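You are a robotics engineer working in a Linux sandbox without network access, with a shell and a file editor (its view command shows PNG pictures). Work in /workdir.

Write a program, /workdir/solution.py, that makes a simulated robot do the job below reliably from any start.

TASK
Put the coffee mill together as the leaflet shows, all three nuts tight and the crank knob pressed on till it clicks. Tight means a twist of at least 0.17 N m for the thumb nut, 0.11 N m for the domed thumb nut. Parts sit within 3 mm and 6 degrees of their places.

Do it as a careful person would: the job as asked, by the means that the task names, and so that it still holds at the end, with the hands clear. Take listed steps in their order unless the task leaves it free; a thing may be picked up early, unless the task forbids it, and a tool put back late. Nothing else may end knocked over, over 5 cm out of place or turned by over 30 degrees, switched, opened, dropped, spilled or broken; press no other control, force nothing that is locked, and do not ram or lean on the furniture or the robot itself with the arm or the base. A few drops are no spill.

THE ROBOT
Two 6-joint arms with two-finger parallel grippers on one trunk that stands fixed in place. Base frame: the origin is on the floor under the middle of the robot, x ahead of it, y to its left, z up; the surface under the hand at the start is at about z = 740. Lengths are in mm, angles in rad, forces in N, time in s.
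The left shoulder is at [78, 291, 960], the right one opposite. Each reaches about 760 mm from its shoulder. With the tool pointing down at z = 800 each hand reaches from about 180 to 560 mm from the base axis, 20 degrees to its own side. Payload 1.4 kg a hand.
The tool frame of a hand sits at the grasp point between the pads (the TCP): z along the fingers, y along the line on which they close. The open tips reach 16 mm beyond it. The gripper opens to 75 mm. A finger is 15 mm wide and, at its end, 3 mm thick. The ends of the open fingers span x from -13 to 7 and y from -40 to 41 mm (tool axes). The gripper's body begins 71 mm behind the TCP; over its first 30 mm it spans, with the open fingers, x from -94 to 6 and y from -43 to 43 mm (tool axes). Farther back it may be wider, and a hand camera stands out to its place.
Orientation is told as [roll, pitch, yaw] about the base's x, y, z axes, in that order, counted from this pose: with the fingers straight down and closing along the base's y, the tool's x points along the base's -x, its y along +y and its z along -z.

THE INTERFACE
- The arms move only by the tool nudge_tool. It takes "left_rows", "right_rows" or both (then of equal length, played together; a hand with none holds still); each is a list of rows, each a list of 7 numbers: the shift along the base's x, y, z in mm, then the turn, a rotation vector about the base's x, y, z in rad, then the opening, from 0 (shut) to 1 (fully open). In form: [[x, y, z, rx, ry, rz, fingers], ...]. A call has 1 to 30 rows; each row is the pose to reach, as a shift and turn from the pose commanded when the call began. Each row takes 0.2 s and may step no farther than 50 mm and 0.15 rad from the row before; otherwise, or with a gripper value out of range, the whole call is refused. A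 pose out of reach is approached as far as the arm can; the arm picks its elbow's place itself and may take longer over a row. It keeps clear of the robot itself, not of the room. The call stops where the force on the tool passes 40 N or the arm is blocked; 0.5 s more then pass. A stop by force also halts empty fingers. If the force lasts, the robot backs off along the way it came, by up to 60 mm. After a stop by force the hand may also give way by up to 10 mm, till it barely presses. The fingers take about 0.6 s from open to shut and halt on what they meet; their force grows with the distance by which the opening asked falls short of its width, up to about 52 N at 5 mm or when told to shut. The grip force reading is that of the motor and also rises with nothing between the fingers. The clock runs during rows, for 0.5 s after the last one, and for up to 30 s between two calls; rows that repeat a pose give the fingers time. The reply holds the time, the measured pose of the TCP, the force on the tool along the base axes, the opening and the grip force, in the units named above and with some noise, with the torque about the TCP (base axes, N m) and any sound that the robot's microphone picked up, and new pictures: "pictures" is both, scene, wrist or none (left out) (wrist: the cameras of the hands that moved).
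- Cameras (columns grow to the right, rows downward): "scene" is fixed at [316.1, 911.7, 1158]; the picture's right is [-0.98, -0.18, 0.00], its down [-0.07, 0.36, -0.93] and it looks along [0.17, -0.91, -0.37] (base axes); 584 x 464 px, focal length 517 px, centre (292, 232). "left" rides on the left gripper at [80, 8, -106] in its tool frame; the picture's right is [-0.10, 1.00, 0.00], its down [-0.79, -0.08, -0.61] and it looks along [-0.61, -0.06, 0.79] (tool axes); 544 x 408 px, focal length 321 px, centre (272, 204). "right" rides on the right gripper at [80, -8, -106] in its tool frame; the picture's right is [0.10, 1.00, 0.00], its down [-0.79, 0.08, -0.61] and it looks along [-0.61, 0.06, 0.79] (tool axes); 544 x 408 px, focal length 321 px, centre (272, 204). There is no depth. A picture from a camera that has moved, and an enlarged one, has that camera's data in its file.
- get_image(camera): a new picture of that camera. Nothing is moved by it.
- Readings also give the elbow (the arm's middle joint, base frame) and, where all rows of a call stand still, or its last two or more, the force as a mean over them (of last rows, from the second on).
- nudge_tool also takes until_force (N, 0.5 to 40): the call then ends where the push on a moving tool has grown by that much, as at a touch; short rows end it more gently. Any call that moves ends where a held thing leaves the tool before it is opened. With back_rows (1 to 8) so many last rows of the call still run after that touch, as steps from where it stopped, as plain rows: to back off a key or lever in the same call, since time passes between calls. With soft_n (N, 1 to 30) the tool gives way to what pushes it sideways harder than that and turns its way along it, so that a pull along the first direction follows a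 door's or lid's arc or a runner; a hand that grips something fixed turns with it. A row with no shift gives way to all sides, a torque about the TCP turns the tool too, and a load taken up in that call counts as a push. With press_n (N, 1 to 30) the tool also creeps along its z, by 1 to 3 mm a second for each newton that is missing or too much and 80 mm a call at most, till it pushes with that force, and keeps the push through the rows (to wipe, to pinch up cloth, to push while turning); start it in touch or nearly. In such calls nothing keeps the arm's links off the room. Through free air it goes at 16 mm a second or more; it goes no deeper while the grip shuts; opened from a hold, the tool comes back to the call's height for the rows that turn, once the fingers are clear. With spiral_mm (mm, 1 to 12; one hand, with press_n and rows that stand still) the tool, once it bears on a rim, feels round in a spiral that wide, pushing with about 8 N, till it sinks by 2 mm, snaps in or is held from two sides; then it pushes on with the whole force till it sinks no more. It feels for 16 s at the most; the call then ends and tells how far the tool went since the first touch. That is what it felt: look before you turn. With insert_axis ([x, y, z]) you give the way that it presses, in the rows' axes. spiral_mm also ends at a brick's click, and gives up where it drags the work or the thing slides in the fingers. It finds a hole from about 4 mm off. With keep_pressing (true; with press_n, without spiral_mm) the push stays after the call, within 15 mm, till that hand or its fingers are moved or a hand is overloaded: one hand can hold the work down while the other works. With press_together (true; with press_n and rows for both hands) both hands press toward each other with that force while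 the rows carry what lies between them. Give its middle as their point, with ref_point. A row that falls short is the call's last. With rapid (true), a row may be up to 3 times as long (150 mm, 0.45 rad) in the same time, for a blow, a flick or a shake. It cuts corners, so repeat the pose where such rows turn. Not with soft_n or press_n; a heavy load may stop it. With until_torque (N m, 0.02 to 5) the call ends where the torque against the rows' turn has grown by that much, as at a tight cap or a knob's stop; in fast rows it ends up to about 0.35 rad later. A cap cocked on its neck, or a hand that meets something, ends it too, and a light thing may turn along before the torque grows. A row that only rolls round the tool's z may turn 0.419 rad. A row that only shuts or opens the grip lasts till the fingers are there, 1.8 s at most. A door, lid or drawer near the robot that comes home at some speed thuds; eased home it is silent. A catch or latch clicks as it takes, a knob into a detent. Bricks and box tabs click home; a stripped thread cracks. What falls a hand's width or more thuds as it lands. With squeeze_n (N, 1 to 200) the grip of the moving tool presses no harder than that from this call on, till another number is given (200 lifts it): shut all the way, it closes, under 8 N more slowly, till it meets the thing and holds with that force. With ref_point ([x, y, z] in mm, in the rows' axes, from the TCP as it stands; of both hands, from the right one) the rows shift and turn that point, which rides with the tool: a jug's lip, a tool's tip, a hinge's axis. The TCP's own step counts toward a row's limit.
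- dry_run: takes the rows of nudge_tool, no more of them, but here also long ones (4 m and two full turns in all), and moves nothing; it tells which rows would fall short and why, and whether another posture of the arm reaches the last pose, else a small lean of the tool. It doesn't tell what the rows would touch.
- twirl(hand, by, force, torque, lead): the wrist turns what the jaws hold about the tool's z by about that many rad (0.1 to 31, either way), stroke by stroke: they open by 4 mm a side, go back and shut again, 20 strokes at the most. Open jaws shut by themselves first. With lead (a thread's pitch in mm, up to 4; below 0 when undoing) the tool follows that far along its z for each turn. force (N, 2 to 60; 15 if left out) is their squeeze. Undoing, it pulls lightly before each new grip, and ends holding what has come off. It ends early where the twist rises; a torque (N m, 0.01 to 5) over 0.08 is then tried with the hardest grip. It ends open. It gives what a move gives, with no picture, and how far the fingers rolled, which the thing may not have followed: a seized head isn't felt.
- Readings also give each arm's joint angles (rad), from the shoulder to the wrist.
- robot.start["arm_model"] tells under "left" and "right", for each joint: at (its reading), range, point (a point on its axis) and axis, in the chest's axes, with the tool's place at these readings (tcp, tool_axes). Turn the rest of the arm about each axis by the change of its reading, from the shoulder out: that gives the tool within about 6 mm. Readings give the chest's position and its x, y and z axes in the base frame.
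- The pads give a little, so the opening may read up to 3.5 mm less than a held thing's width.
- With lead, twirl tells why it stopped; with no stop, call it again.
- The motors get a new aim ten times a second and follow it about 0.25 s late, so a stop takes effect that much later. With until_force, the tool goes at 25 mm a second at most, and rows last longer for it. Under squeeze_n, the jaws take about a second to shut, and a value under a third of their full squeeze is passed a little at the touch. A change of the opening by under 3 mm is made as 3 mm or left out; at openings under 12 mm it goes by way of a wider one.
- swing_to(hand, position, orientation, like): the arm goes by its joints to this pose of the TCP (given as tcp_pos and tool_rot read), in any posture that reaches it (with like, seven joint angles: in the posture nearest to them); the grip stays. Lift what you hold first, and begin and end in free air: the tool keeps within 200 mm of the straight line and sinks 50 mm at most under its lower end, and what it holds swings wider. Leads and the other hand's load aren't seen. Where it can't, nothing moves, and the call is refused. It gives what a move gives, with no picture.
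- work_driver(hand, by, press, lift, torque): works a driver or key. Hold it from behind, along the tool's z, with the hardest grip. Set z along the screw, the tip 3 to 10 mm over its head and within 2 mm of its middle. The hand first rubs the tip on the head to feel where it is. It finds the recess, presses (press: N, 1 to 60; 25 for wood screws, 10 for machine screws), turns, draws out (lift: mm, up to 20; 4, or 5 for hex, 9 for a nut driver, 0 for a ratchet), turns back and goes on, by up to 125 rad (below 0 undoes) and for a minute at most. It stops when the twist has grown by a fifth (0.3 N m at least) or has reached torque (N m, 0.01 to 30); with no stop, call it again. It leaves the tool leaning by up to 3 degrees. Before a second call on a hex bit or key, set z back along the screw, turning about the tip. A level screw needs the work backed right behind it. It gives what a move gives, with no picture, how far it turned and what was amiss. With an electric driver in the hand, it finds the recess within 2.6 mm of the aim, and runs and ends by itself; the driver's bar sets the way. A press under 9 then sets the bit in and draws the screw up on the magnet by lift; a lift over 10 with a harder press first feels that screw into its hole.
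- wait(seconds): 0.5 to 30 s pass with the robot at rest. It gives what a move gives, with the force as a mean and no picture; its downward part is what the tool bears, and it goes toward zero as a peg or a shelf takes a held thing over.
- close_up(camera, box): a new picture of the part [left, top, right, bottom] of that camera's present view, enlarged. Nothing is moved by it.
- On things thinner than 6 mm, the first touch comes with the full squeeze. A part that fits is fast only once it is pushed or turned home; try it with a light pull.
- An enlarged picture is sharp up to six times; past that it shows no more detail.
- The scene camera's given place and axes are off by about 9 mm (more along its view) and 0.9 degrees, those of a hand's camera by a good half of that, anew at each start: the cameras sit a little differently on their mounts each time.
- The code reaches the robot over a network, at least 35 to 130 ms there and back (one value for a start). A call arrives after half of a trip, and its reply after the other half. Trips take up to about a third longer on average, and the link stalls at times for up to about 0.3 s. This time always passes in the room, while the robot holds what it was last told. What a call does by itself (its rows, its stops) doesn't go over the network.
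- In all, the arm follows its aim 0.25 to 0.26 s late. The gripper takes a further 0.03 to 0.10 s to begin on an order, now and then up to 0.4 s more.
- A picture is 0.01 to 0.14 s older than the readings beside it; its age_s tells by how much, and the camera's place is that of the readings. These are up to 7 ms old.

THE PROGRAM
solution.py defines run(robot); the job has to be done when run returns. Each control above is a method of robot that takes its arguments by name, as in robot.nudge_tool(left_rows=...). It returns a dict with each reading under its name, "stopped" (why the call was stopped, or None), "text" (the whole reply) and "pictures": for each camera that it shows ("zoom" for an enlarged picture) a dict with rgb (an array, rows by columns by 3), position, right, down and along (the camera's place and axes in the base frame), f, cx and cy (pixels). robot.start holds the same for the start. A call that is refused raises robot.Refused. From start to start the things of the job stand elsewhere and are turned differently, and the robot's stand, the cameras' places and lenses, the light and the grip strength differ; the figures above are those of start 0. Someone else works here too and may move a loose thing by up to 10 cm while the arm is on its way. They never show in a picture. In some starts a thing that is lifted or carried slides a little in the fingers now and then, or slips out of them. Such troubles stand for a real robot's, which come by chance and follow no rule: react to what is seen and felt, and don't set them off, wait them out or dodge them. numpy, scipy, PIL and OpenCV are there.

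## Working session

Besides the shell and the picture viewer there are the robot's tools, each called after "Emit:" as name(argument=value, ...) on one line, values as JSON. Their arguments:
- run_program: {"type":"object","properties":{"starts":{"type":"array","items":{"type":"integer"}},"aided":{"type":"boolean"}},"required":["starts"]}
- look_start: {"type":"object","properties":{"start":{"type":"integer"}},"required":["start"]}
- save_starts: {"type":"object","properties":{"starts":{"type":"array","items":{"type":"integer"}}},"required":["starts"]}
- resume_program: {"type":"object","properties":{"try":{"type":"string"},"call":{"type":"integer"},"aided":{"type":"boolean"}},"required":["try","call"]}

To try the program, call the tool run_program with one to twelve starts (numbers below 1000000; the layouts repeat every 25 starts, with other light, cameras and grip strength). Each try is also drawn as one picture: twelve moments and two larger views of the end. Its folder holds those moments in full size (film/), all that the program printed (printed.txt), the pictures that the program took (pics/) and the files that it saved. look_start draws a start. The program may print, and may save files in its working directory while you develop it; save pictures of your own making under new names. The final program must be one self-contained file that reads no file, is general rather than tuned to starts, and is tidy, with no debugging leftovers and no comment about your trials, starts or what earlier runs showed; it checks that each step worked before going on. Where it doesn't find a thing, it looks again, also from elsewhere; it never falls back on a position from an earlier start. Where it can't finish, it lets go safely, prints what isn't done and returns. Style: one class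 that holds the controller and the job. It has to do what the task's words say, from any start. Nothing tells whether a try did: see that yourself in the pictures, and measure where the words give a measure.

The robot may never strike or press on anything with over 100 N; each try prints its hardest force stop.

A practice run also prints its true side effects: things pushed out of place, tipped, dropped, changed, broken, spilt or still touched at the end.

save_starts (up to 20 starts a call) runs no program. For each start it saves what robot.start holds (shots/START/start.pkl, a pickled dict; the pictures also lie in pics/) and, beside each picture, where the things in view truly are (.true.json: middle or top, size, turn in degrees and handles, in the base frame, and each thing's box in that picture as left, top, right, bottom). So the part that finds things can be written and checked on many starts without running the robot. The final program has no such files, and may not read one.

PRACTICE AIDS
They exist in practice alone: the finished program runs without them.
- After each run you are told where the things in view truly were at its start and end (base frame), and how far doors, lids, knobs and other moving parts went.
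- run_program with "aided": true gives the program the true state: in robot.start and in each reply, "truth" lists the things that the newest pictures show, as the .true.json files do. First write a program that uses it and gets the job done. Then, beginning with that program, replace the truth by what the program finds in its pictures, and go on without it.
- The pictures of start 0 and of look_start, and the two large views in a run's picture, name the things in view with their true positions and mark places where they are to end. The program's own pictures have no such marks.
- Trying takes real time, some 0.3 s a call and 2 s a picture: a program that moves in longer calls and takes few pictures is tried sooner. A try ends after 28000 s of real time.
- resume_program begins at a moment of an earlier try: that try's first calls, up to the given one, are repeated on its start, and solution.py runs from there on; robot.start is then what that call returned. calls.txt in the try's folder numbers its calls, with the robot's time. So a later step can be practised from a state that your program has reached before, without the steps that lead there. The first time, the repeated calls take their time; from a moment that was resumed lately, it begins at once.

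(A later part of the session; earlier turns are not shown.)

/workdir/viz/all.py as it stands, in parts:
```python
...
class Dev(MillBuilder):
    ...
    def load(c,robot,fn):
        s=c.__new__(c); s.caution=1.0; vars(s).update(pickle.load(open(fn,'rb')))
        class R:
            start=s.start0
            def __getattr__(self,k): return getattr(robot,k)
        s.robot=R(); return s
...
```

```bash
cd /workdir && cat src/h_fit.py
```

```text
    # ------------------------------------------------------------ the drawer

    def put_drawer_in(self):
        """Rest a corner on the sill, lead it in and against the jamb, straighten the drawer, and push it on loosely."""
        case, drawer, seat = self.things['case'], self.things['drawer'], FITTINGS['drawer'].seat
        self.dock_case()
        arm, _ = self.fetch(drawer)

        def at(depth, aside=0.0, yaw=0.0, height=-1.5):
            return self.holding(arm, case.pose @ seat @ drawer_at(depth, aside, yaw, height))

        self.travel(arm, at(0, height=45))
        for side in (1, -1, 1):
            self.sight_held(arm)
            self.locate(arm, case)
            arm.retreat = at(-4, height=8)
            self.go(arm, at(7.5, -3 * side, 7 * side, 9), 6)
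            for depth, aside, yaw, height in ((7.5, -3, 7, -1.5), (14.5, -3, 7, -1.5), (14.5, 3, 7, -1.5),
                                              (15.5, 2.5, 0, -1.5), (42, 0, 0, 0)):
                self.go(arm, at(depth, aside * side, yaw * side, height), 2, touching=True)
            self.locate(arm, case, 30)
            arm.retreat = at(-4, height=8)
            depth = self.offset(arm, case.pose @ seat @ DRAWER_START)[1]
            if depth > 27:
                self.bear(arm, 0.0)
                self.go(arm, at(depth, height=-4), 4, opening=arm.grip.width + 8, touching=True, rest=3)
                self.go(arm, at(depth + 25, height=1), 3, touching=True)
                self.go(arm, at((DRAWER_END - DRAWER_START)[1, 3] + 8, height=2), 3, touching=True)
                self.go(arm, at((DRAWER_END - DRAWER_START)[1, 3], height=2), 3, touching=True)
                self.let_go(arm, case.pose @ seat @ DRAWER_END, case)
                self.sight_drawer(arm)
                return
            self.withdraw(arm)
        self.lose(case)
        raise Setback('the drawer does not go into the case')

    def sight_drawer(self, arm):
        """See where the case is, and how far the drawer stands out of it."""
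        case, drawer, seat = self.things['case'], self.things['drawer'], FITTINGS['drawer'].seat
        pose = self.sight(arm, case, 30)
        if pose is not None:
            self.put(case, pose)
        pose = self.sight_among(arm, drawer, [case.pose @ seat @ drawn_out(gap) for gap in range(0, 81, 4)],
                                (1, 3, 1, 0.02, 0.005, 0.015))
        if pose is not None:
            self.put(drawer, case.pose @ seat @ drawn_out(max(0.0, -(inverse(case.pose @ seat) @ pose)[1, 3])), case)
        self.locate(arm, case, 30)
        return self.drawer_gap()

    def drawer_gap(self):
        drawer = self.things['drawer']
        return (FITTINGS['drawer'].seat - drawer.seat)[1, 3] if drawer.host else 0.0

    def push_for(self, home, start, cloud):
        """The arm and the pose of its fingers that best push the drawer from `start` to its home, or None."""
        ways = [[place @ shift(*DRAWER_KNOB) @ pose for place in (raised(home @ start @ shift(y=-12), 45),
                                                                  home @ start @ shift(y=-12), home)]
                for pose in DRAWER_PUSHES]
        for arm in self.arms:
            index = self.easiest(arm, ways, 0, cloud)
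            if index is not None:
                return arm, DRAWER_PUSHES[index]

    def shut_drawer(self):
        """Push the drawer home by its knob, unless it shows shut."""
        case, drawer, seat = self.things['case'], self.things['drawer'], FITTINGS['drawer'].seat
        gap = self.drawer_gap()
        push = self.push_for(upright(case.pose) @ seat, shift(y=-gap), self.cloud(drawer))
        if push is None:
            self.look_down(case, DRAWER_VIEWS)
            if self.sight_drawer(self.arms[0]) < DRAWER_SHUT:
                return
            raise DeadEnd('neither hand can push the drawer')
        arm, pose = push

        def at(gap):
            return shift(*carry(case.pose @ seat, carry(drawn_out(gap), DRAWER_KNOB))) @ turn(2, yaw_of(case.pose)) @ pose

        self.park(self.other(arm))
        self.travel(arm, raised(at(gap + 12), 45), 0)
        for pushes in range(3):
            gap = self.sight_drawer(arm)
            if gap < (DRAWER_SHUT if pushes else DRAWER_SHUT / 2):
                return
            self.travel(arm, raised(at(gap + 12), 40))
            arm.retreat = raised(at(gap + 12), 45)
            self.go(arm, at(gap + 12), 6)
            self.follow(arm, [raised(at(out), 1) for out in np.arange(gap + 10, -8, -2.5)], touching=True, rest=2)
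            self.put(drawer, case.pose @ seat, case)
            self.go(arm, at(12), 4)
            arm.retreat = raised(at(12), 45)
            self.withdraw(arm)
        raise Setback('the drawer does not shut')

    # ------------------------------------------------------------ setting a part on its seat

    def sight_mill(self, arm, thing):
        """The pose of the case or of a fitted part, as close looks from the case upward show it."""
        if thing.host is None:
            self.locate(arm, thing)
            return thing.pose
        base = self.sight_mill(arm, thing.host)
        if thing.kind == 'crank':
            pose = self.sight_crank(arm, base)
            if pose is None:
                raise Setback('the crank does not show')
            return pose
        pose = self.sight(arm, thing, 5)
        if pose is None:
            return thing.pose
        if not self.things['crank'].host:
            self.put(thing, thing.host.pose @ standing(*thing.seat[:3, 3], yaw_of(inverse(thing.host.pose) @ pose)), thing.host)
        return pose

    def sight_crank(self, arm, spindle):
        """The crank's pose, or None: see how it has swung, with the spindle, and how it droops."""
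        crank = self.things['crank']
        hub, droop = spindle @ shift(*crank.seat[:3, 3]), turn(1, (4.5 if self.things['dome'].done else 9) * DEG)
        for sweep in (np.arange(-18, 19, 3), np.arange(21, 340, 3)):
            pose = self.sight_among(arm, crank, [hub @ turn(2, yaw_of(crank.seat) + angle * DEG) @ droop for angle in sweep],
                                    (1.5, 1.5, 1.5, 0.03, 0.02, 0.04))
            if pose is not None:
                self.put(crank.host, crank.host.pose @ turn(2, yaw_of(pose) - yaw_of(crank.pose)), crank.host.host)
                self.put(crank, crank.host.pose @ standing(*crank.seat[:3, 3], yaw_of(crank.seat))
                         @ turn(1, np.clip(-pose[2, 0], 0, 0.18)), crank.host)
                return pose

    def look_down(self, thing, views):
        """Bring the empty left hand over the mill, to the best of the poses in the thing's frame."""
        left, right = self.arms
        index = self.easiest(left, [[upright(thing.pose) @ view] for view in views], 70, self.cloud())
        self.park(right)
        self.travel(left, upright(thing.pose) @ views[index or 0], 70)

    def offset(self, arm, pose):
        """Where the held thing is, in the frame of a pose."""
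        return (inverse(pose) @ self.hand(arm) @ arm.grasp)[:3, 3]

    def slide_on(self, arm, mouth, way, tilt):
        """Set the held part tilted on its peg, slide it till the hole catches, and stand it up; tells if it sank."""
        def at(height, along, share=1.0):
            lean = Rotation.from_rotvec(np.cross(way, (0, 0, tilt * share))).as_matrix()
            return self.holding(arm, mouth @ placed(way * along + (0, 0, height), lean))

        self.go(arm, at(10, -5), 6)
        self.go(arm, at(3, -3), 3)
        for above, height in ((3, -2), (-2, -4), (-4, -6)):
            self.follow(arm, [at((above + height) / 2, -3), at(height, -3)], touching=True)
            top = self.offset(arm, mouth)[2]
            if top > height + 1.2:
                break
        for near, far in ((-3, 5), (5, 10), (10, 15)):
            self.follow(arm, [at(height, along) for along in np.linspace(near, far, 6)[1:]], touching=True)
            place = self.offset(arm, mouth)
            if place @ way > 0.5 or place[2] < top - 1.5:
                break
        caught = place @ way + 3
        self.follow(arm, [at(height - 2 * share, far + (caught - far) * share, 1 - share)
                          for share in np.linspace(0, 1, 8)[1:]], touching=True)
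        self.follow(arm, [at(height - 2 - 2 * share, caught - 4 * share, 0) for share in (1 / 3, 2 / 3, 1)],
                    touching=True)
        return self.offset(arm, mouth)[2] < np.clip(top, -1.5, 1) - 2.5

    def enter(self, arm, mouth, trial):
        """Start the held part on its host, if need be by sliding it on; tells whether that may have worked."""
        tilt = FITTINGS[arm.held.name].tilt or (10 * DEG if trial and arm.held.kind != 'spindle' else 0)
        way = np.r_[STUDS[0][1], -STUDS[0][0], 0] if arm.held.kind == 'hopper' else inverse(arm.grasp)[:3, 1] * (1, 1, 0)
        mouth = mouth @ shift(*np.cross(way, (0, 0, (0, 0, 1.5, -1.5, 3, -3)[trial])) / length(way))
        cloud = self.cloud(arm.held)
        for sign in ((1, -1), (-1, 1))[trial % 2] if tilt else ():
            way = sign * way / length(way)
            leaning = mouth @ placed((0, 0, 0), Rotation.from_rotvec(np.cross(way, (0, 0, tilt))).as_matrix())
            if all(self.clearance(arm, self.holding(arm, raised(leaning, height)), arm.opening, cloud) > 2
                   for height in (0, 10)):
                return self.slide_on(arm, mouth, way, tilt)
            way = sign * way
        self.go(arm, self.holding(arm, mouth @ shift(z=4)), 4)
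        return True

    def lower(self, arm, goal, twist):
        """Lower the held part to the goal, circling and twisting it where it sticks; tells if it got there."""
        def height():
            return self.offset(arm, goal)[2]

        before = math.inf
        while 2 < height() < before - 2:
            before = height()
            aim = max(-2, before - 9)
            self.go(arm, self.holding(arm, goal @ shift(z=aim)), 3, touching=True)
            for radius in (2, 3.5):
                if height() > max(aim + 3.5, 2):
                    press = min(aim + 3, height() - 4)
                    self.follow(arm, [self.holding(arm, goal @ standing(
                        radius * math.cos(angle), radius * math.sin(angle), press, twist * math.sin(0.62 * angle)))
                        for angle in np.arange(12) * 1.12] + [self.holding(arm, goal @ shift(z=press))], touching=True)
        place = self.offset(arm, goal)
        return place[2] < (9 if arm.held.kind == 'spindle' else 3.5) and length(place[:2]) < 4.5

    def threaded(self, arm, trial):
        """Whether the lowered part shows round its peg, and has not gone beside it or up between the fingers."""
        thing = arm.held
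        if thing.kind == 'knob':
            crank = self.sight_crank(arm, self.things['spindle'].pose)
            if crank is not None and length((crank_end(crank) - thing.pose)[:2, 3]) > 8 + self.setbacks:
                return False
        if thing.kind in ('ring', 'spindle', 'hopper') or trial == 0 and thing.kind != 'washer':
            return True
        view = self.look_at(arm, thing, 6)
        fit = view and self.match(view, thing, 4, (2, 2, 2, 0.04, 0.04, 0.04))
        return (fit and fit.support > 0.45 and length((fit.pose - thing.pose)[:3, 3]) < 5
                and (thing.kind != 'washer' or peg_seen(view, fit.pose) > 0.7 * 0.8 ** self.setbacks))

    def caught(self, arm):
        """Whether the held nut has started on its thread: then it does not follow a light pull."""
        start = self.hand(arm)
        self.go(arm, raised(start, 9), 3, touching=True, rest=2)
        if self.hand(arm)[2, 3] > start[2, 3] + 3.5:
            return False
        self.go(arm, start, 3, touching=True)
        return True

    def fit(self, thing):
        """Fetch a part, set it on its seat, and see that it is there."""
        rule = FITTINGS[thing.name]
        host = self.things[rule.host]
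        seat = inverse(FITTINGS[rule.host].seat) @ rule.seat
        if thing.kind == 'hopper':
            self.look_down(host, CASE_VIEWS)
            self.locate(self.arms[0], host)
        arm, spin = self.fetch(thing)
        self.travel(arm, self.holding(arm, host.pose @ seat @ standing(0, 0, rule.over + HOVER, spin)))
        way_out = self.hand(arm)
        if rule.over > rule.mouth:
            self.go(arm, raised(way_out, rule.mouth - rule.over), 10)
        for trial in range(6):
            arm.retreat = way_out
            self.sight_held(arm)
            goal = self.sight_mill(arm, host) @ seat @ turn(2, spin)
            arm.retreat = self.holding(arm, goal @ shift(z=rule.mouth + HOVER))
            twist = {'crank': 0.1 + 0.1 * trial, 'hopper': 0.015}.get(thing.kind, 0.0)
            if (self.enter(arm, goal @ shift(z=rule.mouth), trial) and self.lower(arm, goal @ shift(z=rule.rest), twist)
                    and self.threaded(arm, trial) or rule.torque and self.caught(arm)):
                break
            self.withdraw(arm)
        else:
            arm.retreat = way_out
            raise Setback(f'the {thing.name} does not go on')
        thing.turned, thing.fitted = 0.0, True
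        settled = shift(z=rule.rest) if rule.torque else turn(1, 8 * DEG) if thing.kind == 'crank' else np.eye(4)
        self.let_go(arm, host.pose @ seat @ settled, host, max(45, rule.over + HOVER - rule.rest))
        self.confirm(arm, thing)

    def rise(self, arm, thing):
        """How far above its supposed place a part shows on the mill; None if it does not show."""
        base = self.sight_mill(arm, thing.host)
        place = base @ thing.seat
        pose = self.sight(arm, thing, 4)
        if pose is None or length((pose - place)[:3, 3]) > 4.5:
            pose = self.sight_among(arm, thing, [raised(place, z) for z in np.arange(-6, FITTINGS[thing.name].mouth + 4, 3)],
                                    (1.5, 1.5, 2, 0.05, 0.05, 0.05))
        if pose is None and thing.kind == 'crank':
            pose = self.sight_crank(arm, base)
        return None if pose is None else (pose - place)[2, 3]

    def confirm(self, arm, thing):
        """See that a part sits on the mill; one that has stuck on the way down will be fitted anew."""
        rise = self.rise(arm, thing)
        if rise is None or rise > 4.5:
            self.look_down(thing, PART_VIEWS)
            rise = self.rise(self.arms[0], thing)
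        if rise is None:
            self.lose(thing)
            raise Setback(f'the {thing.name} does not show on the mill')
        if rise > 4.5:
            thing.done, thing.fitted = False, thing.turned > 0
            self.put(thing, raised(thing.pose, 0 if thing.fitted else rise), thing.host)
            raise Setback(f'the {thing.name} sits too high')

    # ------------------------------------------------------------ the nuts

    def free_arc(self, arm, pose, opening, cloud):
        """The widest range of yaws through which the open fingers can turn at a pose, to leave it upward at its end."""
        def free(yaw, height):
            hand = pose @ pinch(0, height, yaw)
            return (self.solve(arm, hand)[1] > 0.04 + 0.06 * self.caution
                    and self.clearance(arm, hand, opening, cloud) > 1 + 2 * self.caution)

        yaws = math.atan2(*(pose - arm.foot)[1::-1, 3]) + np.arange(-2.2, 2.2, 0.05)
        runs = [list(run) for good, run in itertools.groupby(yaws, lambda yaw: free(yaw, 3) and free(yaw, 12)) if good]
        low, high = max([(run[0], yaw) for run in runs for yaw in run if free(yaw, 35)], key=np.ptp, default=(0, 0))
        if high - low < 0.3 + 0.25 * self.caution:
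            raise DeadEnd('the hand has no room to turn')
        return low, high

    def tighten(self, thing):
        """Screw a nut tight with the left hand; for the domed one, the right hand keeps the crank from turning."""
        (left, right), rule, grip = self.arms, FITTINGS[thing.name], GRIPS[thing.kind]
        opening, seat = grip.width + 12, inverse(FITTINGS[rule.host].seat) @ rule.seat
        if thing.kind == 'dome':
            self.take_crank(CRANK_CAGES, 50)
            self.grip(right, 31)
        else:
            self.park(right)
        axis = thing.host.pose @ seat
        low, high = self.free_arc(left, standing(*carry(axis, (0, 0, grip.tip))), opening,
                                  np.r_[self.cloud(thing), self.partner_cloud(left)])
        self.travel(left, raised(self.on_nut(thing, axis, high), 28), opening)
        axis = self.sight_mill(left, thing.host) @ seat
        try:
            self.arrive(left, self.on_nut(thing, axis, high))
            self.run_down(left, thing, axis, low, high)
        finally:
            left.retreat = raised(self.hand(left), 28)
        self.put(thing, thing.host.pose @ seat, thing.host)
        self.withdraw(left)
        if thing.kind == 'dome':
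            self.grip(right, 50)
            self.withdraw(right)
        self.confirm(left, thing)

    def on_nut(self, thing, axis, yaw):
        """The hand's pose on a nut, which sinks as it is turned."""
        height = GRIPS[thing.kind].tip + FITTINGS[thing.name].rest * max(0, 1 - thing.turned / THREAD_TURNS)
        return standing(*carry(axis, (0, 0, height))) @ pinch(0, 0, yaw)

    def run_down(self, arm, thing, axis, low, high):
        """Run a nut down its thread by strokes between two yaws, and draw it tight with the hardest grip."""
        def arc(start, end, press=0.0):
            return [raised(self.on_nut(thing, axis, yaw), -press)
                    for yaw in np.linspace(start, end, 2 + int(abs(end - start) / 0.25))[1:]]

        width, opening, torque = GRIPS[thing.kind].width, arm.asked, FITTINGS[thing.name].torque
        seated, limit = False, max(thing.turned + 2, THREAD_TURNS + 1.5)
        while not thing.done:
            hard = seated or thing.turned > limit
            self.grip(arm, 0, squeeze_n=200 if hard else 30)
            if not self.grips(arm, width):
                raise Setback(f'the {thing.name} is not between the fingers')
            yaw, end, enough = high, max(low, high - 0.7) if hard else low, torque if hard else 0.18
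            while yaw > end and (yaw == high or arm.twist < enough):
                step = min(yaw - end, 0.04 if hard else max(0.6, (THREAD_TURNS - 0.8 - thing.turned) * 2 * math.pi))
                self.follow(arm, arc(yaw, yaw - step, 1.2), touching=True, rest=3 if hard else 2, rapid=True)
                yaw, thing.turned = yaw - step - 1e-9, thing.turned + step / (2 * math.pi)
            seated, thing.done = arm.twist > 0.18, hard and arm.twist >= enough
            self.grip(arm, opening)
            if hard and not seated and thing.turned > limit:
                raise Setback(f'the {thing.name} does not draw tight')
            self.follow(arm, arc(yaw, high), rapid=True)

    # ------------------------------------------------------------ the crank and its knob

    def take_crank(self, poses, opening, swing=0.0):
        """Bring the right hand's open fingers round the crank's end from the side, so that they can swing it."""
        arm, crank = self.arms[1], self.things['crank']
        ends = [crank_end(crank.pose @ turn(2, angle)) for angle in (0, swing)]
        index = self.easiest(arm, [[end @ pose @ shift(z=back) for end in ends for back in (0, -50)] for pose in poses],
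                             opening, np.r_[self.cloud(crank), self.partner_cloud(arm)])
        if index is None:
            raise DeadEnd('the right hand cannot reach the crank')
        self.travel(arm, ends[0] @ poses[index] @ shift(z=-50), opening)
        goal = crank_end(self.sight_mill(arm, crank)) @ poses[index]
        arm.retreat = goal @ shift(z=-50)
        self.go(arm, goal @ shift(z=-30), 8)
        self.go(arm, goal, 5)

    def ease_crank(self, swing):
        """Swing the pinched crank, raise it and the spindle upright, and let it sink gently on to its bearing."""
        arm, crank = self.arms[1], self.things['crank']
        hub, hand = standing(*crank.pose[:3, 3]), self.hand(arm)
        shares = np.linspace(0, 1, 5 + int(abs(swing) / 0.04))[1:]
        swings = [hub @ turn(2, swing * share) @ inverse(hub) for share in shares]
        lift = upright(crank.pose)[:3, :3] @ (-4, 0, 9)
        self.follow(arm, [move @ shift(*lift * share) @ hand for move, share in zip(swings, shares)], touching=True)
        arm.retreat = raised(swings[-1] @ arm.retreat, 4)
        self.put(crank.host, swings[-1] @ crank.host.pose, crank.host.host)
        for opening in (45, 49, 53, 58, 70):
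            self.grip(arm, opening)
        self.withdraw(arm)

    def press_knob(self):
        """Squeeze the knob and the crank together till they click, and point the crank as the leaflet shows."""
        left, right = self.arms
        case, crank, knob = (self.things[name] for name in ('case', 'crank', 'knob'))
        for _ in range(4):
            self.look_down(crank, CRANK_VIEWS)
            self.sight_mill(left, crank)
            error = wrapped(yaw_of(case.pose) - yaw_of(crank.pose))
            crank.done = abs(error) < 3 * DEG
            if knob.done and crank.done:
                return
            swing = np.clip(error, -0.35, 0.35) * 0.7 ** self.setbacks
            self.park(left)
            self.take_crank(KNOB_PINCHES, 70, swing)
            for squeeze in (15, 25, 35, 200):
                knob.done |= 'snap' in (self.grip(right, 0, squeeze_n=squeeze).get('heard') or '')
                if knob.done:
                    break
            if right.opening < 30:
                raise Setback('the knob is not on the crank')
            self.ease_crank(swing)
        raise Setback('the crank does not stay pointed' if knob.done else 'the knob does not click')
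```

```bash
cd /workdir && cat src/dev.py exp/full.py exp/k1.py tools/b.sh tools/lg.sh tools/ed.py
```

```text
# ================= dev harness =================
import pickle, time, os, re, traceback
import sys, types
sys.modules['devmod']=types.ModuleType('devmod'); sys.modules['devmod'].Record=Record; Record.__module__='devmod'
np.set_printoptions(precision=1,suppress=True,linewidth=190)
TN={'coffee mill case':'case','mill drawer':'drawer','grinding ring':'ring','spindle':'spindle','hopper':'hopper','hopper lid':'lid','bush':'bush','setting wheel':'wheel','crank':'crank','washer':'washer','thumb nut':'nut','domed thumb nut':'dome','crank knob':'knob'}
def tpose(t):
    T=standing(*t['centre'][:2],t['foot_top_z'][0],t['yaw']*DEG)
    return T@shift(-41.6,0,0) if t['name']=='crank' else T
def ps(T): return f"({T[0,3]:.1f},{T[1,3]:.1f},{T[2,3]:.1f} y{yaw_of(T)/DEG:.1f} t{T[0,2]/DEG:.1f},{T[1,2]/DEG:.1f})"
def hs(T): return f"({T[0,3]:.0f},{T[1,3]:.0f},{T[2,3]:.0f} y{math.atan2(-T[0,1],T[1,1])/DEG:.0f} p{math.acos(min(1,-T[2,2]))/DEG:.0f})"
def drawn(view,items,others=()):
    im=view.rgb[...,::-1].copy()
    for p in outline(view,items,np.eye(4),others,7).pixels: cv2.circle(im,(int(p[0]*16-8),int(p[1]*16-8)),12,(0,255,0),-1,cv2.LINE_AA,4)
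    return im
def packed(p): return {**p,'rgb':cv2.imencode('.png',np.asarray(p['rgb']))[1]}
LOG=[None]
class Dev(MillBuilder):
    n=0; t=0; depth=0; quiet=False
    def __init__(s,robot):
        s.truth={}; super().__init__(robot); s.note(robot.start); s.cpu=time.process_time()
    def log(s,*a):
        if LOG[0] is None: LOG[0]=open('log.txt','a')
        print(f'[{s.n} {s.t:.0f}s]'+' '*s.depth,*a,file=LOG[0],flush=True)
    def note(s,r):
        seen={}
        for t in r.get('truth') or ():
            if t['name'] in TN: seen.setdefault(TN[t['name']],{})[tuple(t['centre'])]=t
        for k,v in seen.items(): s.truth[k]=(s.n,list(v.values()))
    def tr(s,name):
        n,l=s.truth.get(name.split()[-1],(0,[]))
        return f'T@{s.n-n}'+''.join(f"({t['centre'][0]:.0f},{t['centre'][1]:.0f},{t['foot_top_z'][0]:.0f} y{t['yaw']:.0f} t{t['tilt']:.0f})" for t in l)
    def call(s,control,**a):
        try: r=super().call(control,**a)
        except Setback as e: s.log('REFUSED',e); raise
        s.n+=1; s.t=r.get('time_s',s.t); s.last={k:v for k,v in r.items() if k!='pictures'}; s.note(r)
        extra=[l for l in r['text'].split('\n') if not re.match(r'(left|right)_|time_s|chest|(left|right) joints allow|truth|stops so far',l) and l.strip()] if control not in('close_up','get_image','dry_run') else []
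        if r.get('stopped') or extra: s.log('!!',control,r.get('stopped'),str(extra)[:300])
        return r
    def save(s,tag):
        d={k:v for k,v in vars(s).items() if k!='robot'}; st=getattr(s,'start0',None) or s.robot.start
        d['start0']={'pictures':{k:{**p,'rgb':np.zeros_like(p['rgb'])} for k,p in st['pictures'].items()}}
        pickle.dump(d,open(f'ck_{s.n:04d}_{tag}.pkl','wb'))
    @classmethod
    def load(c,robot,fn):
        s=c.__new__(c); s.caution=1.0; vars(s).update(pickle.load(open(fn,'rb')))
        class R:
            start=s.start0
            def __getattr__(self,k): return getattr(robot,k)
        s.robot=R(); return s
    def sight_among(s,arm,thing,poses,spread):
        p=super().sight_among(arm,thing,poses,spread)
        s.log('scan',arm.side[0],thing.name,p is not None and (ps(p),(inverse(thing.host.pose)@p)[:3,3]),s.tr(thing.name))
        if s.lastview is not None: cv2.imwrite(f'v{s.n:04d}_scan_{thing.kind}.jpg',drawn(s.lastview,[(sh,(thing.pose if p is None else p)@q) for sh,q in s.body(thing)],s.scenery(thing)),[1,80])
        s.lastview=None; return p
    def look_at(s,*a):
        v=super().look_at(*a); Dev.lastview=v; vars(s).pop('lastview',None); return v
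    def match(s,view,thing,radius,spread,widths=(4,3,2,.8),starts=24):
        f=super().match(view,thing,radius,spread,widths,starts)
        if len(widths)==4:
            d=twist_between(thing.pose,f.pose)*[1,1,1,57,57,57]
            s.log('see',view.arm.side[0],thing.name+('*' if view.arm.held is thing else ''),f'{f.support:.2f}/{f.count}','d',d,ps(f.pose),s.tr(thing.name))
            cv2.imwrite(f'v{s.n:04d}_{thing.kind}.jpg',drawn(view,[(sh,f.pose@p) for sh,p in s.body(thing)],s.scenery(thing)),[1,80])
        elif len(widths)==2 and f.count>=20 and f.support<.5:
            s.log('review',thing.name,f'{f.support:.2f}/{f.count}',ps(thing.pose),s.tr(thing.name))
            cv2.imwrite(f'v{s.n:04d}_review_{thing.kind}.jpg',drawn(view,s.scenery()),[1,80])
        return f
    def find(s,t,views):
        r=super().find(t,views); s.log('find',t.name,'/'.join(f'{x*100:.0f}' for x in sorted([x[0] for x in r],reverse=True)[:3]),'LOST' if t.lost else '',ps(t.pose),s.tr(t.name)); return r
    def take_stock(s,views):
        s.keep(views,'survey'); super().take_stock(views)
    def keep(s,views,tag):
        st=s.robot.start
        pickle.dump(dict(start={**{k:v for k,v in st.items() if k!='pictures'},'pictures':{k:packed(p) for k,p in st['pictures'].items()}},truth=[t for n,l in s.truth.values() for t in l]+(st.get('truth') or []),
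            log=[dict(side=v.arm.side,pic=packed(v.picture),push=v.push,opening=v.opening) for v in views]),open(tag+'.pkl','wb'))
    def look(s,arm,picture=None):
        picture=picture or s.call('get_image',camera=arm.side)['pictures'][arm.side]
        v=super().look(arm,picture); v.picture=picture; return v
    def attempt(s,thing,step):
        s.save(thing.name.replace(' ','')); s.log('=====',thing.name,f'cpu {time.process_time()-s.cpu:.0f}')
        def logged(t):
            try: return step(t)
            except Setback as e: s.log('SETBACK',thing.name,e,'<',' '.join(f.name for f in traceback.extract_tb(e.__traceback__)[1:] if f.name!='wrapper')); raise
            except Exception: s.log('CRASH',traceback.format_exc()); raise
        return super().attempt(thing,logged)
    def follow(s,arm,poses,**k):
        r=super().follow(arm,poses,**k)
        if k.get('rapid') and k.get('touching'): s.log('stroke',f'Tz {arm.twist} op {arm.opening}',hs(s.hand(arm)))
        return r
    def arrive(s,arm,goal):
        send=s.send
        def logged(a,aims,o,**k):
            r=send(a,aims,o,**k); s.log('arrive',len(aims),(goal-s.hand(arm))[:3,3]); return r
        s.send=logged
        try: super().arrive(arm,goal)
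        finally: del s.send
    def withdraw(s,arm):
        if not(arm.held and arm.retreat is not None): return super().withdraw(arm)
        goal=s.solve(arm,arm.retreat)[0]; super().withdraw(arm); w=arm.weight; arm.weight=1; p=s.sag(arm,arm.aim); arm.weight=w
        s.log('weigh',arm.held.kind,w,'miss',(goal-s.angles(arm))*1e3,'perN',p*1e3)
    def sight_held(s,arm):
        super().sight_held(arm); s.scenery(); s.log('held',ps(arm.held.pose))
    def offset(s,arm,pose):
        o=super().offset(arm,pose)
        if getattr(s,'lastoff',None)!=s.n: s.log('at',o)
        s.lastoff=s.n; return o
    def grip(s,arm,opening,**k):
        r=super().grip(arm,opening,**k)
        if opening==0 and k.get('squeeze_n')!=30: s.log('grip',arm.side[0],k,arm.opening,hs(s.hand(arm)))
        return r
    def scene(s,p,r=110):
        c=s.robot.start['pictures']['scene']; Y=np.array([c['right'],c['down'],c['along']])@(np.array(p)-c['position']); u,v=Y[:2]/Y[2]*c['f']+[c['cx'],c['cy']]; w=r*c['f']/Y[2]
        s.call('close_up',camera='scene',box=[int(max(0,u-w*1.26)),int(max(0,v-w)),int(min(584,u+w*1.26)),int(min(464,v+w))])
def traced(name,show=None,result=None):
    def wrapper(s,*a,**k):
        if show: s.log(name,show(s,*a,**k))
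        s.depth+=1
        try: r=getattr(MillBuilder,name)(s,*a,**k)
        finally: s.depth-=1
        if result: s.log(name,'->',result(r))
        return r
    setattr(Dev,name,wrapper)
traced('pick',lambda s,arm,t,g:f'{arm.side} {t.name} {hs(t.pose@g.pose)}')
traced('set_down',lambda s,arm,p,h=None:ps(p))
traced('let_go',lambda s,arm,*a:hs(s.hand(arm)))
traced('turn_up',lambda s,t:f'{t.name} {ps(t.pose)} lean {lean_of(t.pose)/DEG:.0f}'); traced('sight_stance',None,lambda p:p is not None and f'{ps(p)} lean {lean_of(p)/DEG:.0f}')
traced('relay',lambda s,t:t.name)
traced('search',lambda s:[t.name for t in s.things.values() if t.lost])
traced('choose_site',None,ps); traced('choose_dock',None,ps)
traced('slide_on',lambda s,arm,m,w,t:f'{w} {hs(s.hand(arm))}',str); traced('lower',lambda s,*a:'',str)
traced('caught',None,str); traced('threaded',None,str); traced('rise',None,lambda r:r and round(r,1)); traced('sight_drawer',None,lambda r:round(r,1)); traced('free_arc',None,lambda r:np.array(r)/DEG)
for name in('shut_drawer','tighten','take_crank','press_knob','confirm','tidy_up','put_drawer_in'): traced(name,lambda s,*a:'')
def run(robot):
    s=Dev(robot)
    try: s.build()
    except Exception: s.log('CRASH',traceback.format_exc()); print(traceback.format_exc()[-600:])
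    s.log('END',f'cpu {time.process_time()-s.cpu:.0f}'); s.scene(s.things['case'].pose[:3,3]+(0,0,110),130); s.log(*[n+s.tr(n) for n in s.truth])
def run(robot):
    s=Dev.load(robot,'/workdir/runs/049_start126/ck_0024_drawer.pkl')
    for t in s.things.values(): t.shape=SHAPES[t.kind]
    s.call('wait',seconds=0.5)
    for a in s.arms: a.aim=a.readings.copy(); a.asked=a.opening; a.doubt=a.doubt+.01**2
    k=s.things['knob']; s.lose(k)
    try: s.attempt(k,s.relay)
    except Exception: s.log('CRASH',traceback.format_exc()); print(traceback.format_exc()[-600:])
    s.tidy_up(); s.log(s.tr('knob'))
#!/bin/bash
# b.sh extra.py : dev build
cd /workdir; cat src/[a-z]_*.py src/dev.py "$@" > solution.py
#!/bin/bash
# lg.sh run first last [width] : log lines by call number
awk -v a=$2 -v b=$3 '{n=substr($1,2)+0} n>=a&&n<=b' /workdir/runs/$1/log.txt | grep -v ' held (\|weigh\|lower $\|confirm' | sed -E 's/^\[([0-9]+) [0-9]+s\] */\1 /; s/T@0//; s/\[ +/[/g; s/  +/ /g; s/\{.squeeze_n.: ([0-9]+)\}/\1/; s/ d \[[^]]*\]//' | cut -c1-${4:-130} | awk '/ at \[/{sub(/^.* at /,""); printf "%s",$0; next} /stroke/{printf "%s ",$4; next} {print}'
def sub(fn,a,b,c=1):
    fn='/workdir/src/'+fn; s=open(fn).read(); assert a in s,(fn,a); open(fn,'w').write(s.replace(a,b,c))
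def span(fn,a,b,new):
    fn='/workdir/src/'+fn; s=open(fn).read(); i=s.index(a); j=s.index(b,i) if b else len(s); open(fn,'w').write(s[:i]+new+s[j:])
```

```bash
cd /workdir && for f in runs/04[679]_start*/log.txt runs/051_start*/log.txt; do awk -v f=$(basename $(dirname $f)) '/pick (left|right) washer/{p=1; s=$0; sub(/.*washer /,"",s)} p&&/arrive/{a=$0; sub(/.*arrive /,"",a)} p&&/see . washer\*/{d=$0; sub(/.*washer\* /,"",d); sub(/\(.*/,"",d); print f, s, a, d; p=0}' $f; done | tr -s ' ' | cut -c1-130
```

```text
046_start108 (547,-90,786 y12 p25) 0.99/254 d [ 0.1 -0.4 2.3 -1.9 -1.5 0. ] 
046_start109 (565,-112,786 y22 p25) 0.99/278 d [ 0.1 -1.3 0.7 1.9 0. 0. ] 
046_start110 (441,-69,786 y0 p25) 0.99/272 d [ 0.2 0.4 0.4 2.3 -0.8 -0. ] 
046_start111 (439,-182,786 y20 p25) 1.00/290 d [ 0. -1.1 0.3 0. -0.7 -0. ] 
046_start112 (461,-53,786 y-6 p25) 0.98/270 d [-0.8 0.8 -0. -1.2 -0.8 -0. ] 
046_start114 (530,-130,786 y4 p13) 0.99/272 d [-0.4 -0.4 -0. 2.5 -0.2 0. ] 
046_start116 (465,-112,786 y-10 p25) 1.00/271 d [ 0.4 0.6 0.6 1.5 -1.1 -0. ] 
046_start117 (465,-54,786 y5 p25) 1.00/253 d [-1.1 -1.3 0.5 1.3 -0.5 0. ] 
046_start118 (474,-222,786 y8 p13) 0.99/271 d [ 0.3 0.5 -0.2 1. -0.4 0. ] 
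046_start119 (491,-122,786 y-9 p25) 1.00/264 d [-1.5 -0.3 0.7 -1.1 -0.7 -0. ] 
047_start102 (481,-116,786 y-5 p35) 0.97/287 d [-1.6 1.8 1.5 -2.6 -0.7 0. ] 
047_start106 (428,-234,786 y15 p25) 1.00/248 d [-0.8 0. 0.2 -1.1 -1.1 -0. ] 
047_start115 (487,-19,786 y22 p25) 0.99/272 d [-0.4 -0. 0.4 -0.7 -1.2 -0. ] 
047_start120 (398,-63,786 y-15 p13) 1.00/280 d [-1.8 -0.1 0.1 -2.9 -0.1 -0. ] 
047_start121 (529,-89,786 y4 p35) 0.98/304 d [-1.7 -0.6 0.6 -1.3 -1.5 0. ] 
047_start122 (355,5,786 y-10 p13) 1.00/250 d [ 0.5 -0.4 0.1 0.7 -0.8 0. ] 
047_start123 (520,-29,786 y-34 p25) 0.98/262 d [-1.7 0.9 0.5 -2.8 -0. 0. ] 
047_start124 (523,-132,786 y2 p13) 1.00/279 d [-1.3 -1.2 -0.1 0.7 -0.6 -0. ] 
049_start126 (629,-117,786 y19 p35) 5 [ 2.2 -0.2 -0.8] 0.97/271 d [-2.2 1. 1.7 1.1 -1.3 0. ] 
049_start129 (316,-93,786 y26 p13) 7 [ 0.7 -0.3 0.1] 1.00/275 d [-0.2 0.3 0.1 0.1 -0.5 -0. ] 
049_start130 (477,26,786 y1 p13) 2 [-0.1 0.4 1.6] 1.00/259 d [ 0.7 -0.1 -0.3 -0.1 -0.5 0. ] 
049_start132 (481,-167,786 y13 p13) 7 [ 0.6 -2. -0.2] 1.00/278 d [-0.1 -0.2 -0. -1.2 -0.8 -0. ] 
049_start133 (546,-90,786 y12 p25) 6 [ 0.9 -2.6 0. ] 0.99/275 d [-0.4 -0.2 0.9 0.3 -0.8 0. ] 
049_start134 (564,-113,786 y22 p35) 7 [ 1.1 -2.7 0.2] 0.98/258 d [-1. -0.8 1.3 -0.3 -1.5 -0. ] 
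049_start135 (441,-69,786 y0 p25) 7 [-0.3 0.5 -1.2] 0.99/267 d [ 0.8 -0.5 0.9 -0. -0.9 -0. ] 
049_start138 (446,-130,786 y-6 p35) 6 [ 0.8 -3.8 -0.3] 0.96/278 d [-1.5 2.4 0.7 -0.4 -1.2 0. ] 
049_start147 (358,5,784 y-25 p0) 7 [ 1.8 3. -0.4] 1.00/243 d [ 0.7 -0.9 0.1 -2.3 0.5 -0. ] 
049_start148 (520,-32,786 y-35 p25) 4 [4.5 4. 3.8] 0.98/253 d [-2.4 -0.2 0. -1.2 -0.3 -0. ] 
051_start153 (456,-12,786 y-54 p13) 6 [-0.6 -0.2 -0.4] 0.99/280 d [-0.1 0.1 0.9 -2.9 0.6 0. ] 
051_start154 (316,-93,786 y26 p13) 2 [-1.4 0.5 -1.3] 0.99/269 d [-0.2 -0.9 0.6 -2.3 -1.7 -0. ] 
051_start156 (428,-235,786 y15 p25) 7 [-0. -2.2 -1.2] 0.98/262 d [ 0.3 0.5 0.2 0.9 -0.7 0. ] 
051_start161 (440,-181,786 y20 p25) 7 [ 0.5 -3.5 -0.3] 0.98/283 d [-1.1 0.8 0.7 1.4 -0.1 0. ] 
051_start162 (462,-54,786 y-6 p25) 2 [-0.8 -0.3 1.6] 0.98/247 d [-1.1 0.6 0.1 -1.3 -1. 0. ] 
051_start163 (446,-131,786 y-6 p35) 6 [ 1.8 -2.6 -0.2] 0.96/271 d [-1.9 -0.3 0.9 -0.3 -1.1 -0. ] 
051_start165 (485,-13,786 y19 p25) 7 [ 1.5 -3. -0.6] 0.99/272 d [-0.3 -0.4 0.8 0.2 -0.8 -0. ] 
051_start170 (398,-63,786 y-30 p13) 7 [-3.8 -2.7 -0.4] 1.00/248 d [-1.3 2.5 -0.2 -1. -0.7 0. ] 
051_start172 (355,4,786 y-10 p13) 7 [ 1.2 -0.8 -1.9] 0.99/294 d [ 0.7 0.4 0.2 0.9 -1. -0. ] 
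051_start174 (523,-132,786 y2 p13) 7 [ 1.4 -2.8 0.2] 0.98/283 d [-0.9 -0.5 0.5 -1.7 -0.9 -0. ] 
```

```bash
cd /workdir && python - <<'E'
import json,glob
for n in (0,1,5):
    for f in glob.glob(f'shots/{n}/pics/*scene*.true.json')[:1]:
        d=json.load(open(f))
        for t in (d if isinstance(d,list) else d.get('things',d)):
            if 'leaf' in t['name'] or 'stand' in t['name']: print(n,t)
E
ls shots | head -40 | tr '\n' ' '; cat tools/rdry.py | head -60
```

```text
0 1 10 11 12 13 14 15 16 17 18 19 2 20 21 22 23 24 3 4 5 6 7 8 9 """randomised dry run: rdry.py [-v] seeds"""
from dry import *
class RDry(Dry):
    def pick(s,arm,t,g):
        if s.moves and t.host is None and t.name not in s.touched and s.rng.random()<.15:
            tree=cKDTree(s.cloud(t)[:,:2])
            for _ in range(40):
                a=s.rng.uniform(0,7); d=s.rng.uniform(30,100); p=shift(d*math.cos(a),d*math.sin(a))@t.pose@turn(2,s.rng.normal()*.2); o=carry(p,t.shape.outline)
                if tree.query(carry(p,t.shape.skin)[:,:2])[0].min()>15 and s.on_bench(o).min()>-12 and o[:,0].min()>185:
                    s.moves-=1; s.put(t,p); s.log('MOVED',t.name,ps(p)); s.nset=getattr(s,'nset',0)-1; raise Setback('moved')
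        s.touched.add(t.name); super().pick(arm,t,g)
    def set_down(s,arm,pose,host=None):
        t=arm.held; super().set_down(arm,pose,host)
        if host is None: s.put(t,t.pose@standing(*s.rng.normal(size=2)*2.5,0,s.rng.normal()*.02))
    def attempt(s,thing,step):
        s.log('=====',thing.name); s.cur=thing
        def logged(t):
            try: return step(t)
            except Setback as e: s.log('SETBACK' if str(e)!='moved' else 'mv',thing.name,e,'<',' '.join(f.name for f in traceback.extract_tb(e.__traceback__)[1:] if f.name!='wrapper')); raise
            except Exception: s.log('CRASH',traceback.format_exc()[-900:]); raise
        return MillBuilder.attempt(s,thing,logged)
def rsetup(seed):
    n=100+seed%24; s=setup(n,RDry); s.rng=rng=np.random.default_rng(seed); s.moves=2; s.touched=set()
    cal=pickle.load(open(f'/workdir/viz/cal{100+rng.integers(24)}.pkl','rb'))['cal']
    for a,c in zip(s.arms,cal): a.calibration=c
    M=shift(400,50)@standing(*rng.normal(size=2)*5,0,rng.normal()*.01)@shift(-400,-50)
    for t in s.loose(): s.put(t,M@t.pose@standing(*rng.normal(size=2)*2,0,rng.normal()*.02))
    s.seen=[]; s.widen_bench(); return s
if __name__=='__main__':
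  for seed in [int(a) for a in sys.argv[1:] if a!='-v']:
    s=rsetup(seed); s.log('case',ps(s.things['case'].pose)); b=io.StringIO()
    with contextlib.redirect_stdout(b): s.build()
    open(f'/workdir/viz/rdry{seed}.txt','w').write('\n'.join(s.lines))
    c=lambda k:sum(k in l for l in s.lines)
    print(seed,100+seed%24,f'{s.t:.0f}s cpu{time.process_time()-s.c0:.0f}','rel',c('relay'),'mv',c('MOVED'),'set',c('SETBACK'),'poor',c('POORVIEW'),'crash',c('CRASH'),'OK' if 'is put together' in b.getvalue() else b.getvalue().split('\n')[-2][:40],flush=True)
```

```bash
cd /workdir; ls shots/0 shots/0/pics; python - <<'E'
import json,glob
for f in glob.glob('shots/1/**/*.true.json',recursive=True)[:3]:
    d=json.load(open(f)); 
    print(f,[t['name'] for t in (d if isinstance(d,list) else d.get('things',d))])
E
```

```text
shots/0:
pics
start.pkl

shots/0/pics:
000_left.json
000_left.png
000_left.true.json
000_right.json
000_right.png
000_right.true.json
000_scene.json
000_scene.png
000_scene.true.json
shots/1/pics/000_scene.true.json ['coffee mill case', 'mill drawer', 'grinding ring', 'spindle', 'hopper', 'hopper lid', 'bush', 'setting wheel', 'crank', 'washer', 'thumb nut', 'thumb nut', 'domed thumb nut', 'crank knob', 'bamboo peg', 'bamboo peg']
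shots/1/pics/000_right.true.json ['coffee mill case', 'mill drawer', 'grinding ring', 'spindle', 'hopper', 'hopper lid', 'bush', 'setting wheel', 'crank', 'washer', 'thumb nut', 'thumb nut', 'domed thumb nut', 'crank knob', 'bamboo peg', 'bamboo peg']
shots/1/pics/000_left.true.json ['coffee mill case', 'mill drawer', 'grinding ring', 'spindle', 'hopper', 'hopper lid', 'bush', 'setting wheel', 'crank', 'washer', 'thumb nut', 'thumb nut', 'domed thumb nut', 'crank knob', 'bamboo peg', 'bamboo peg']
```

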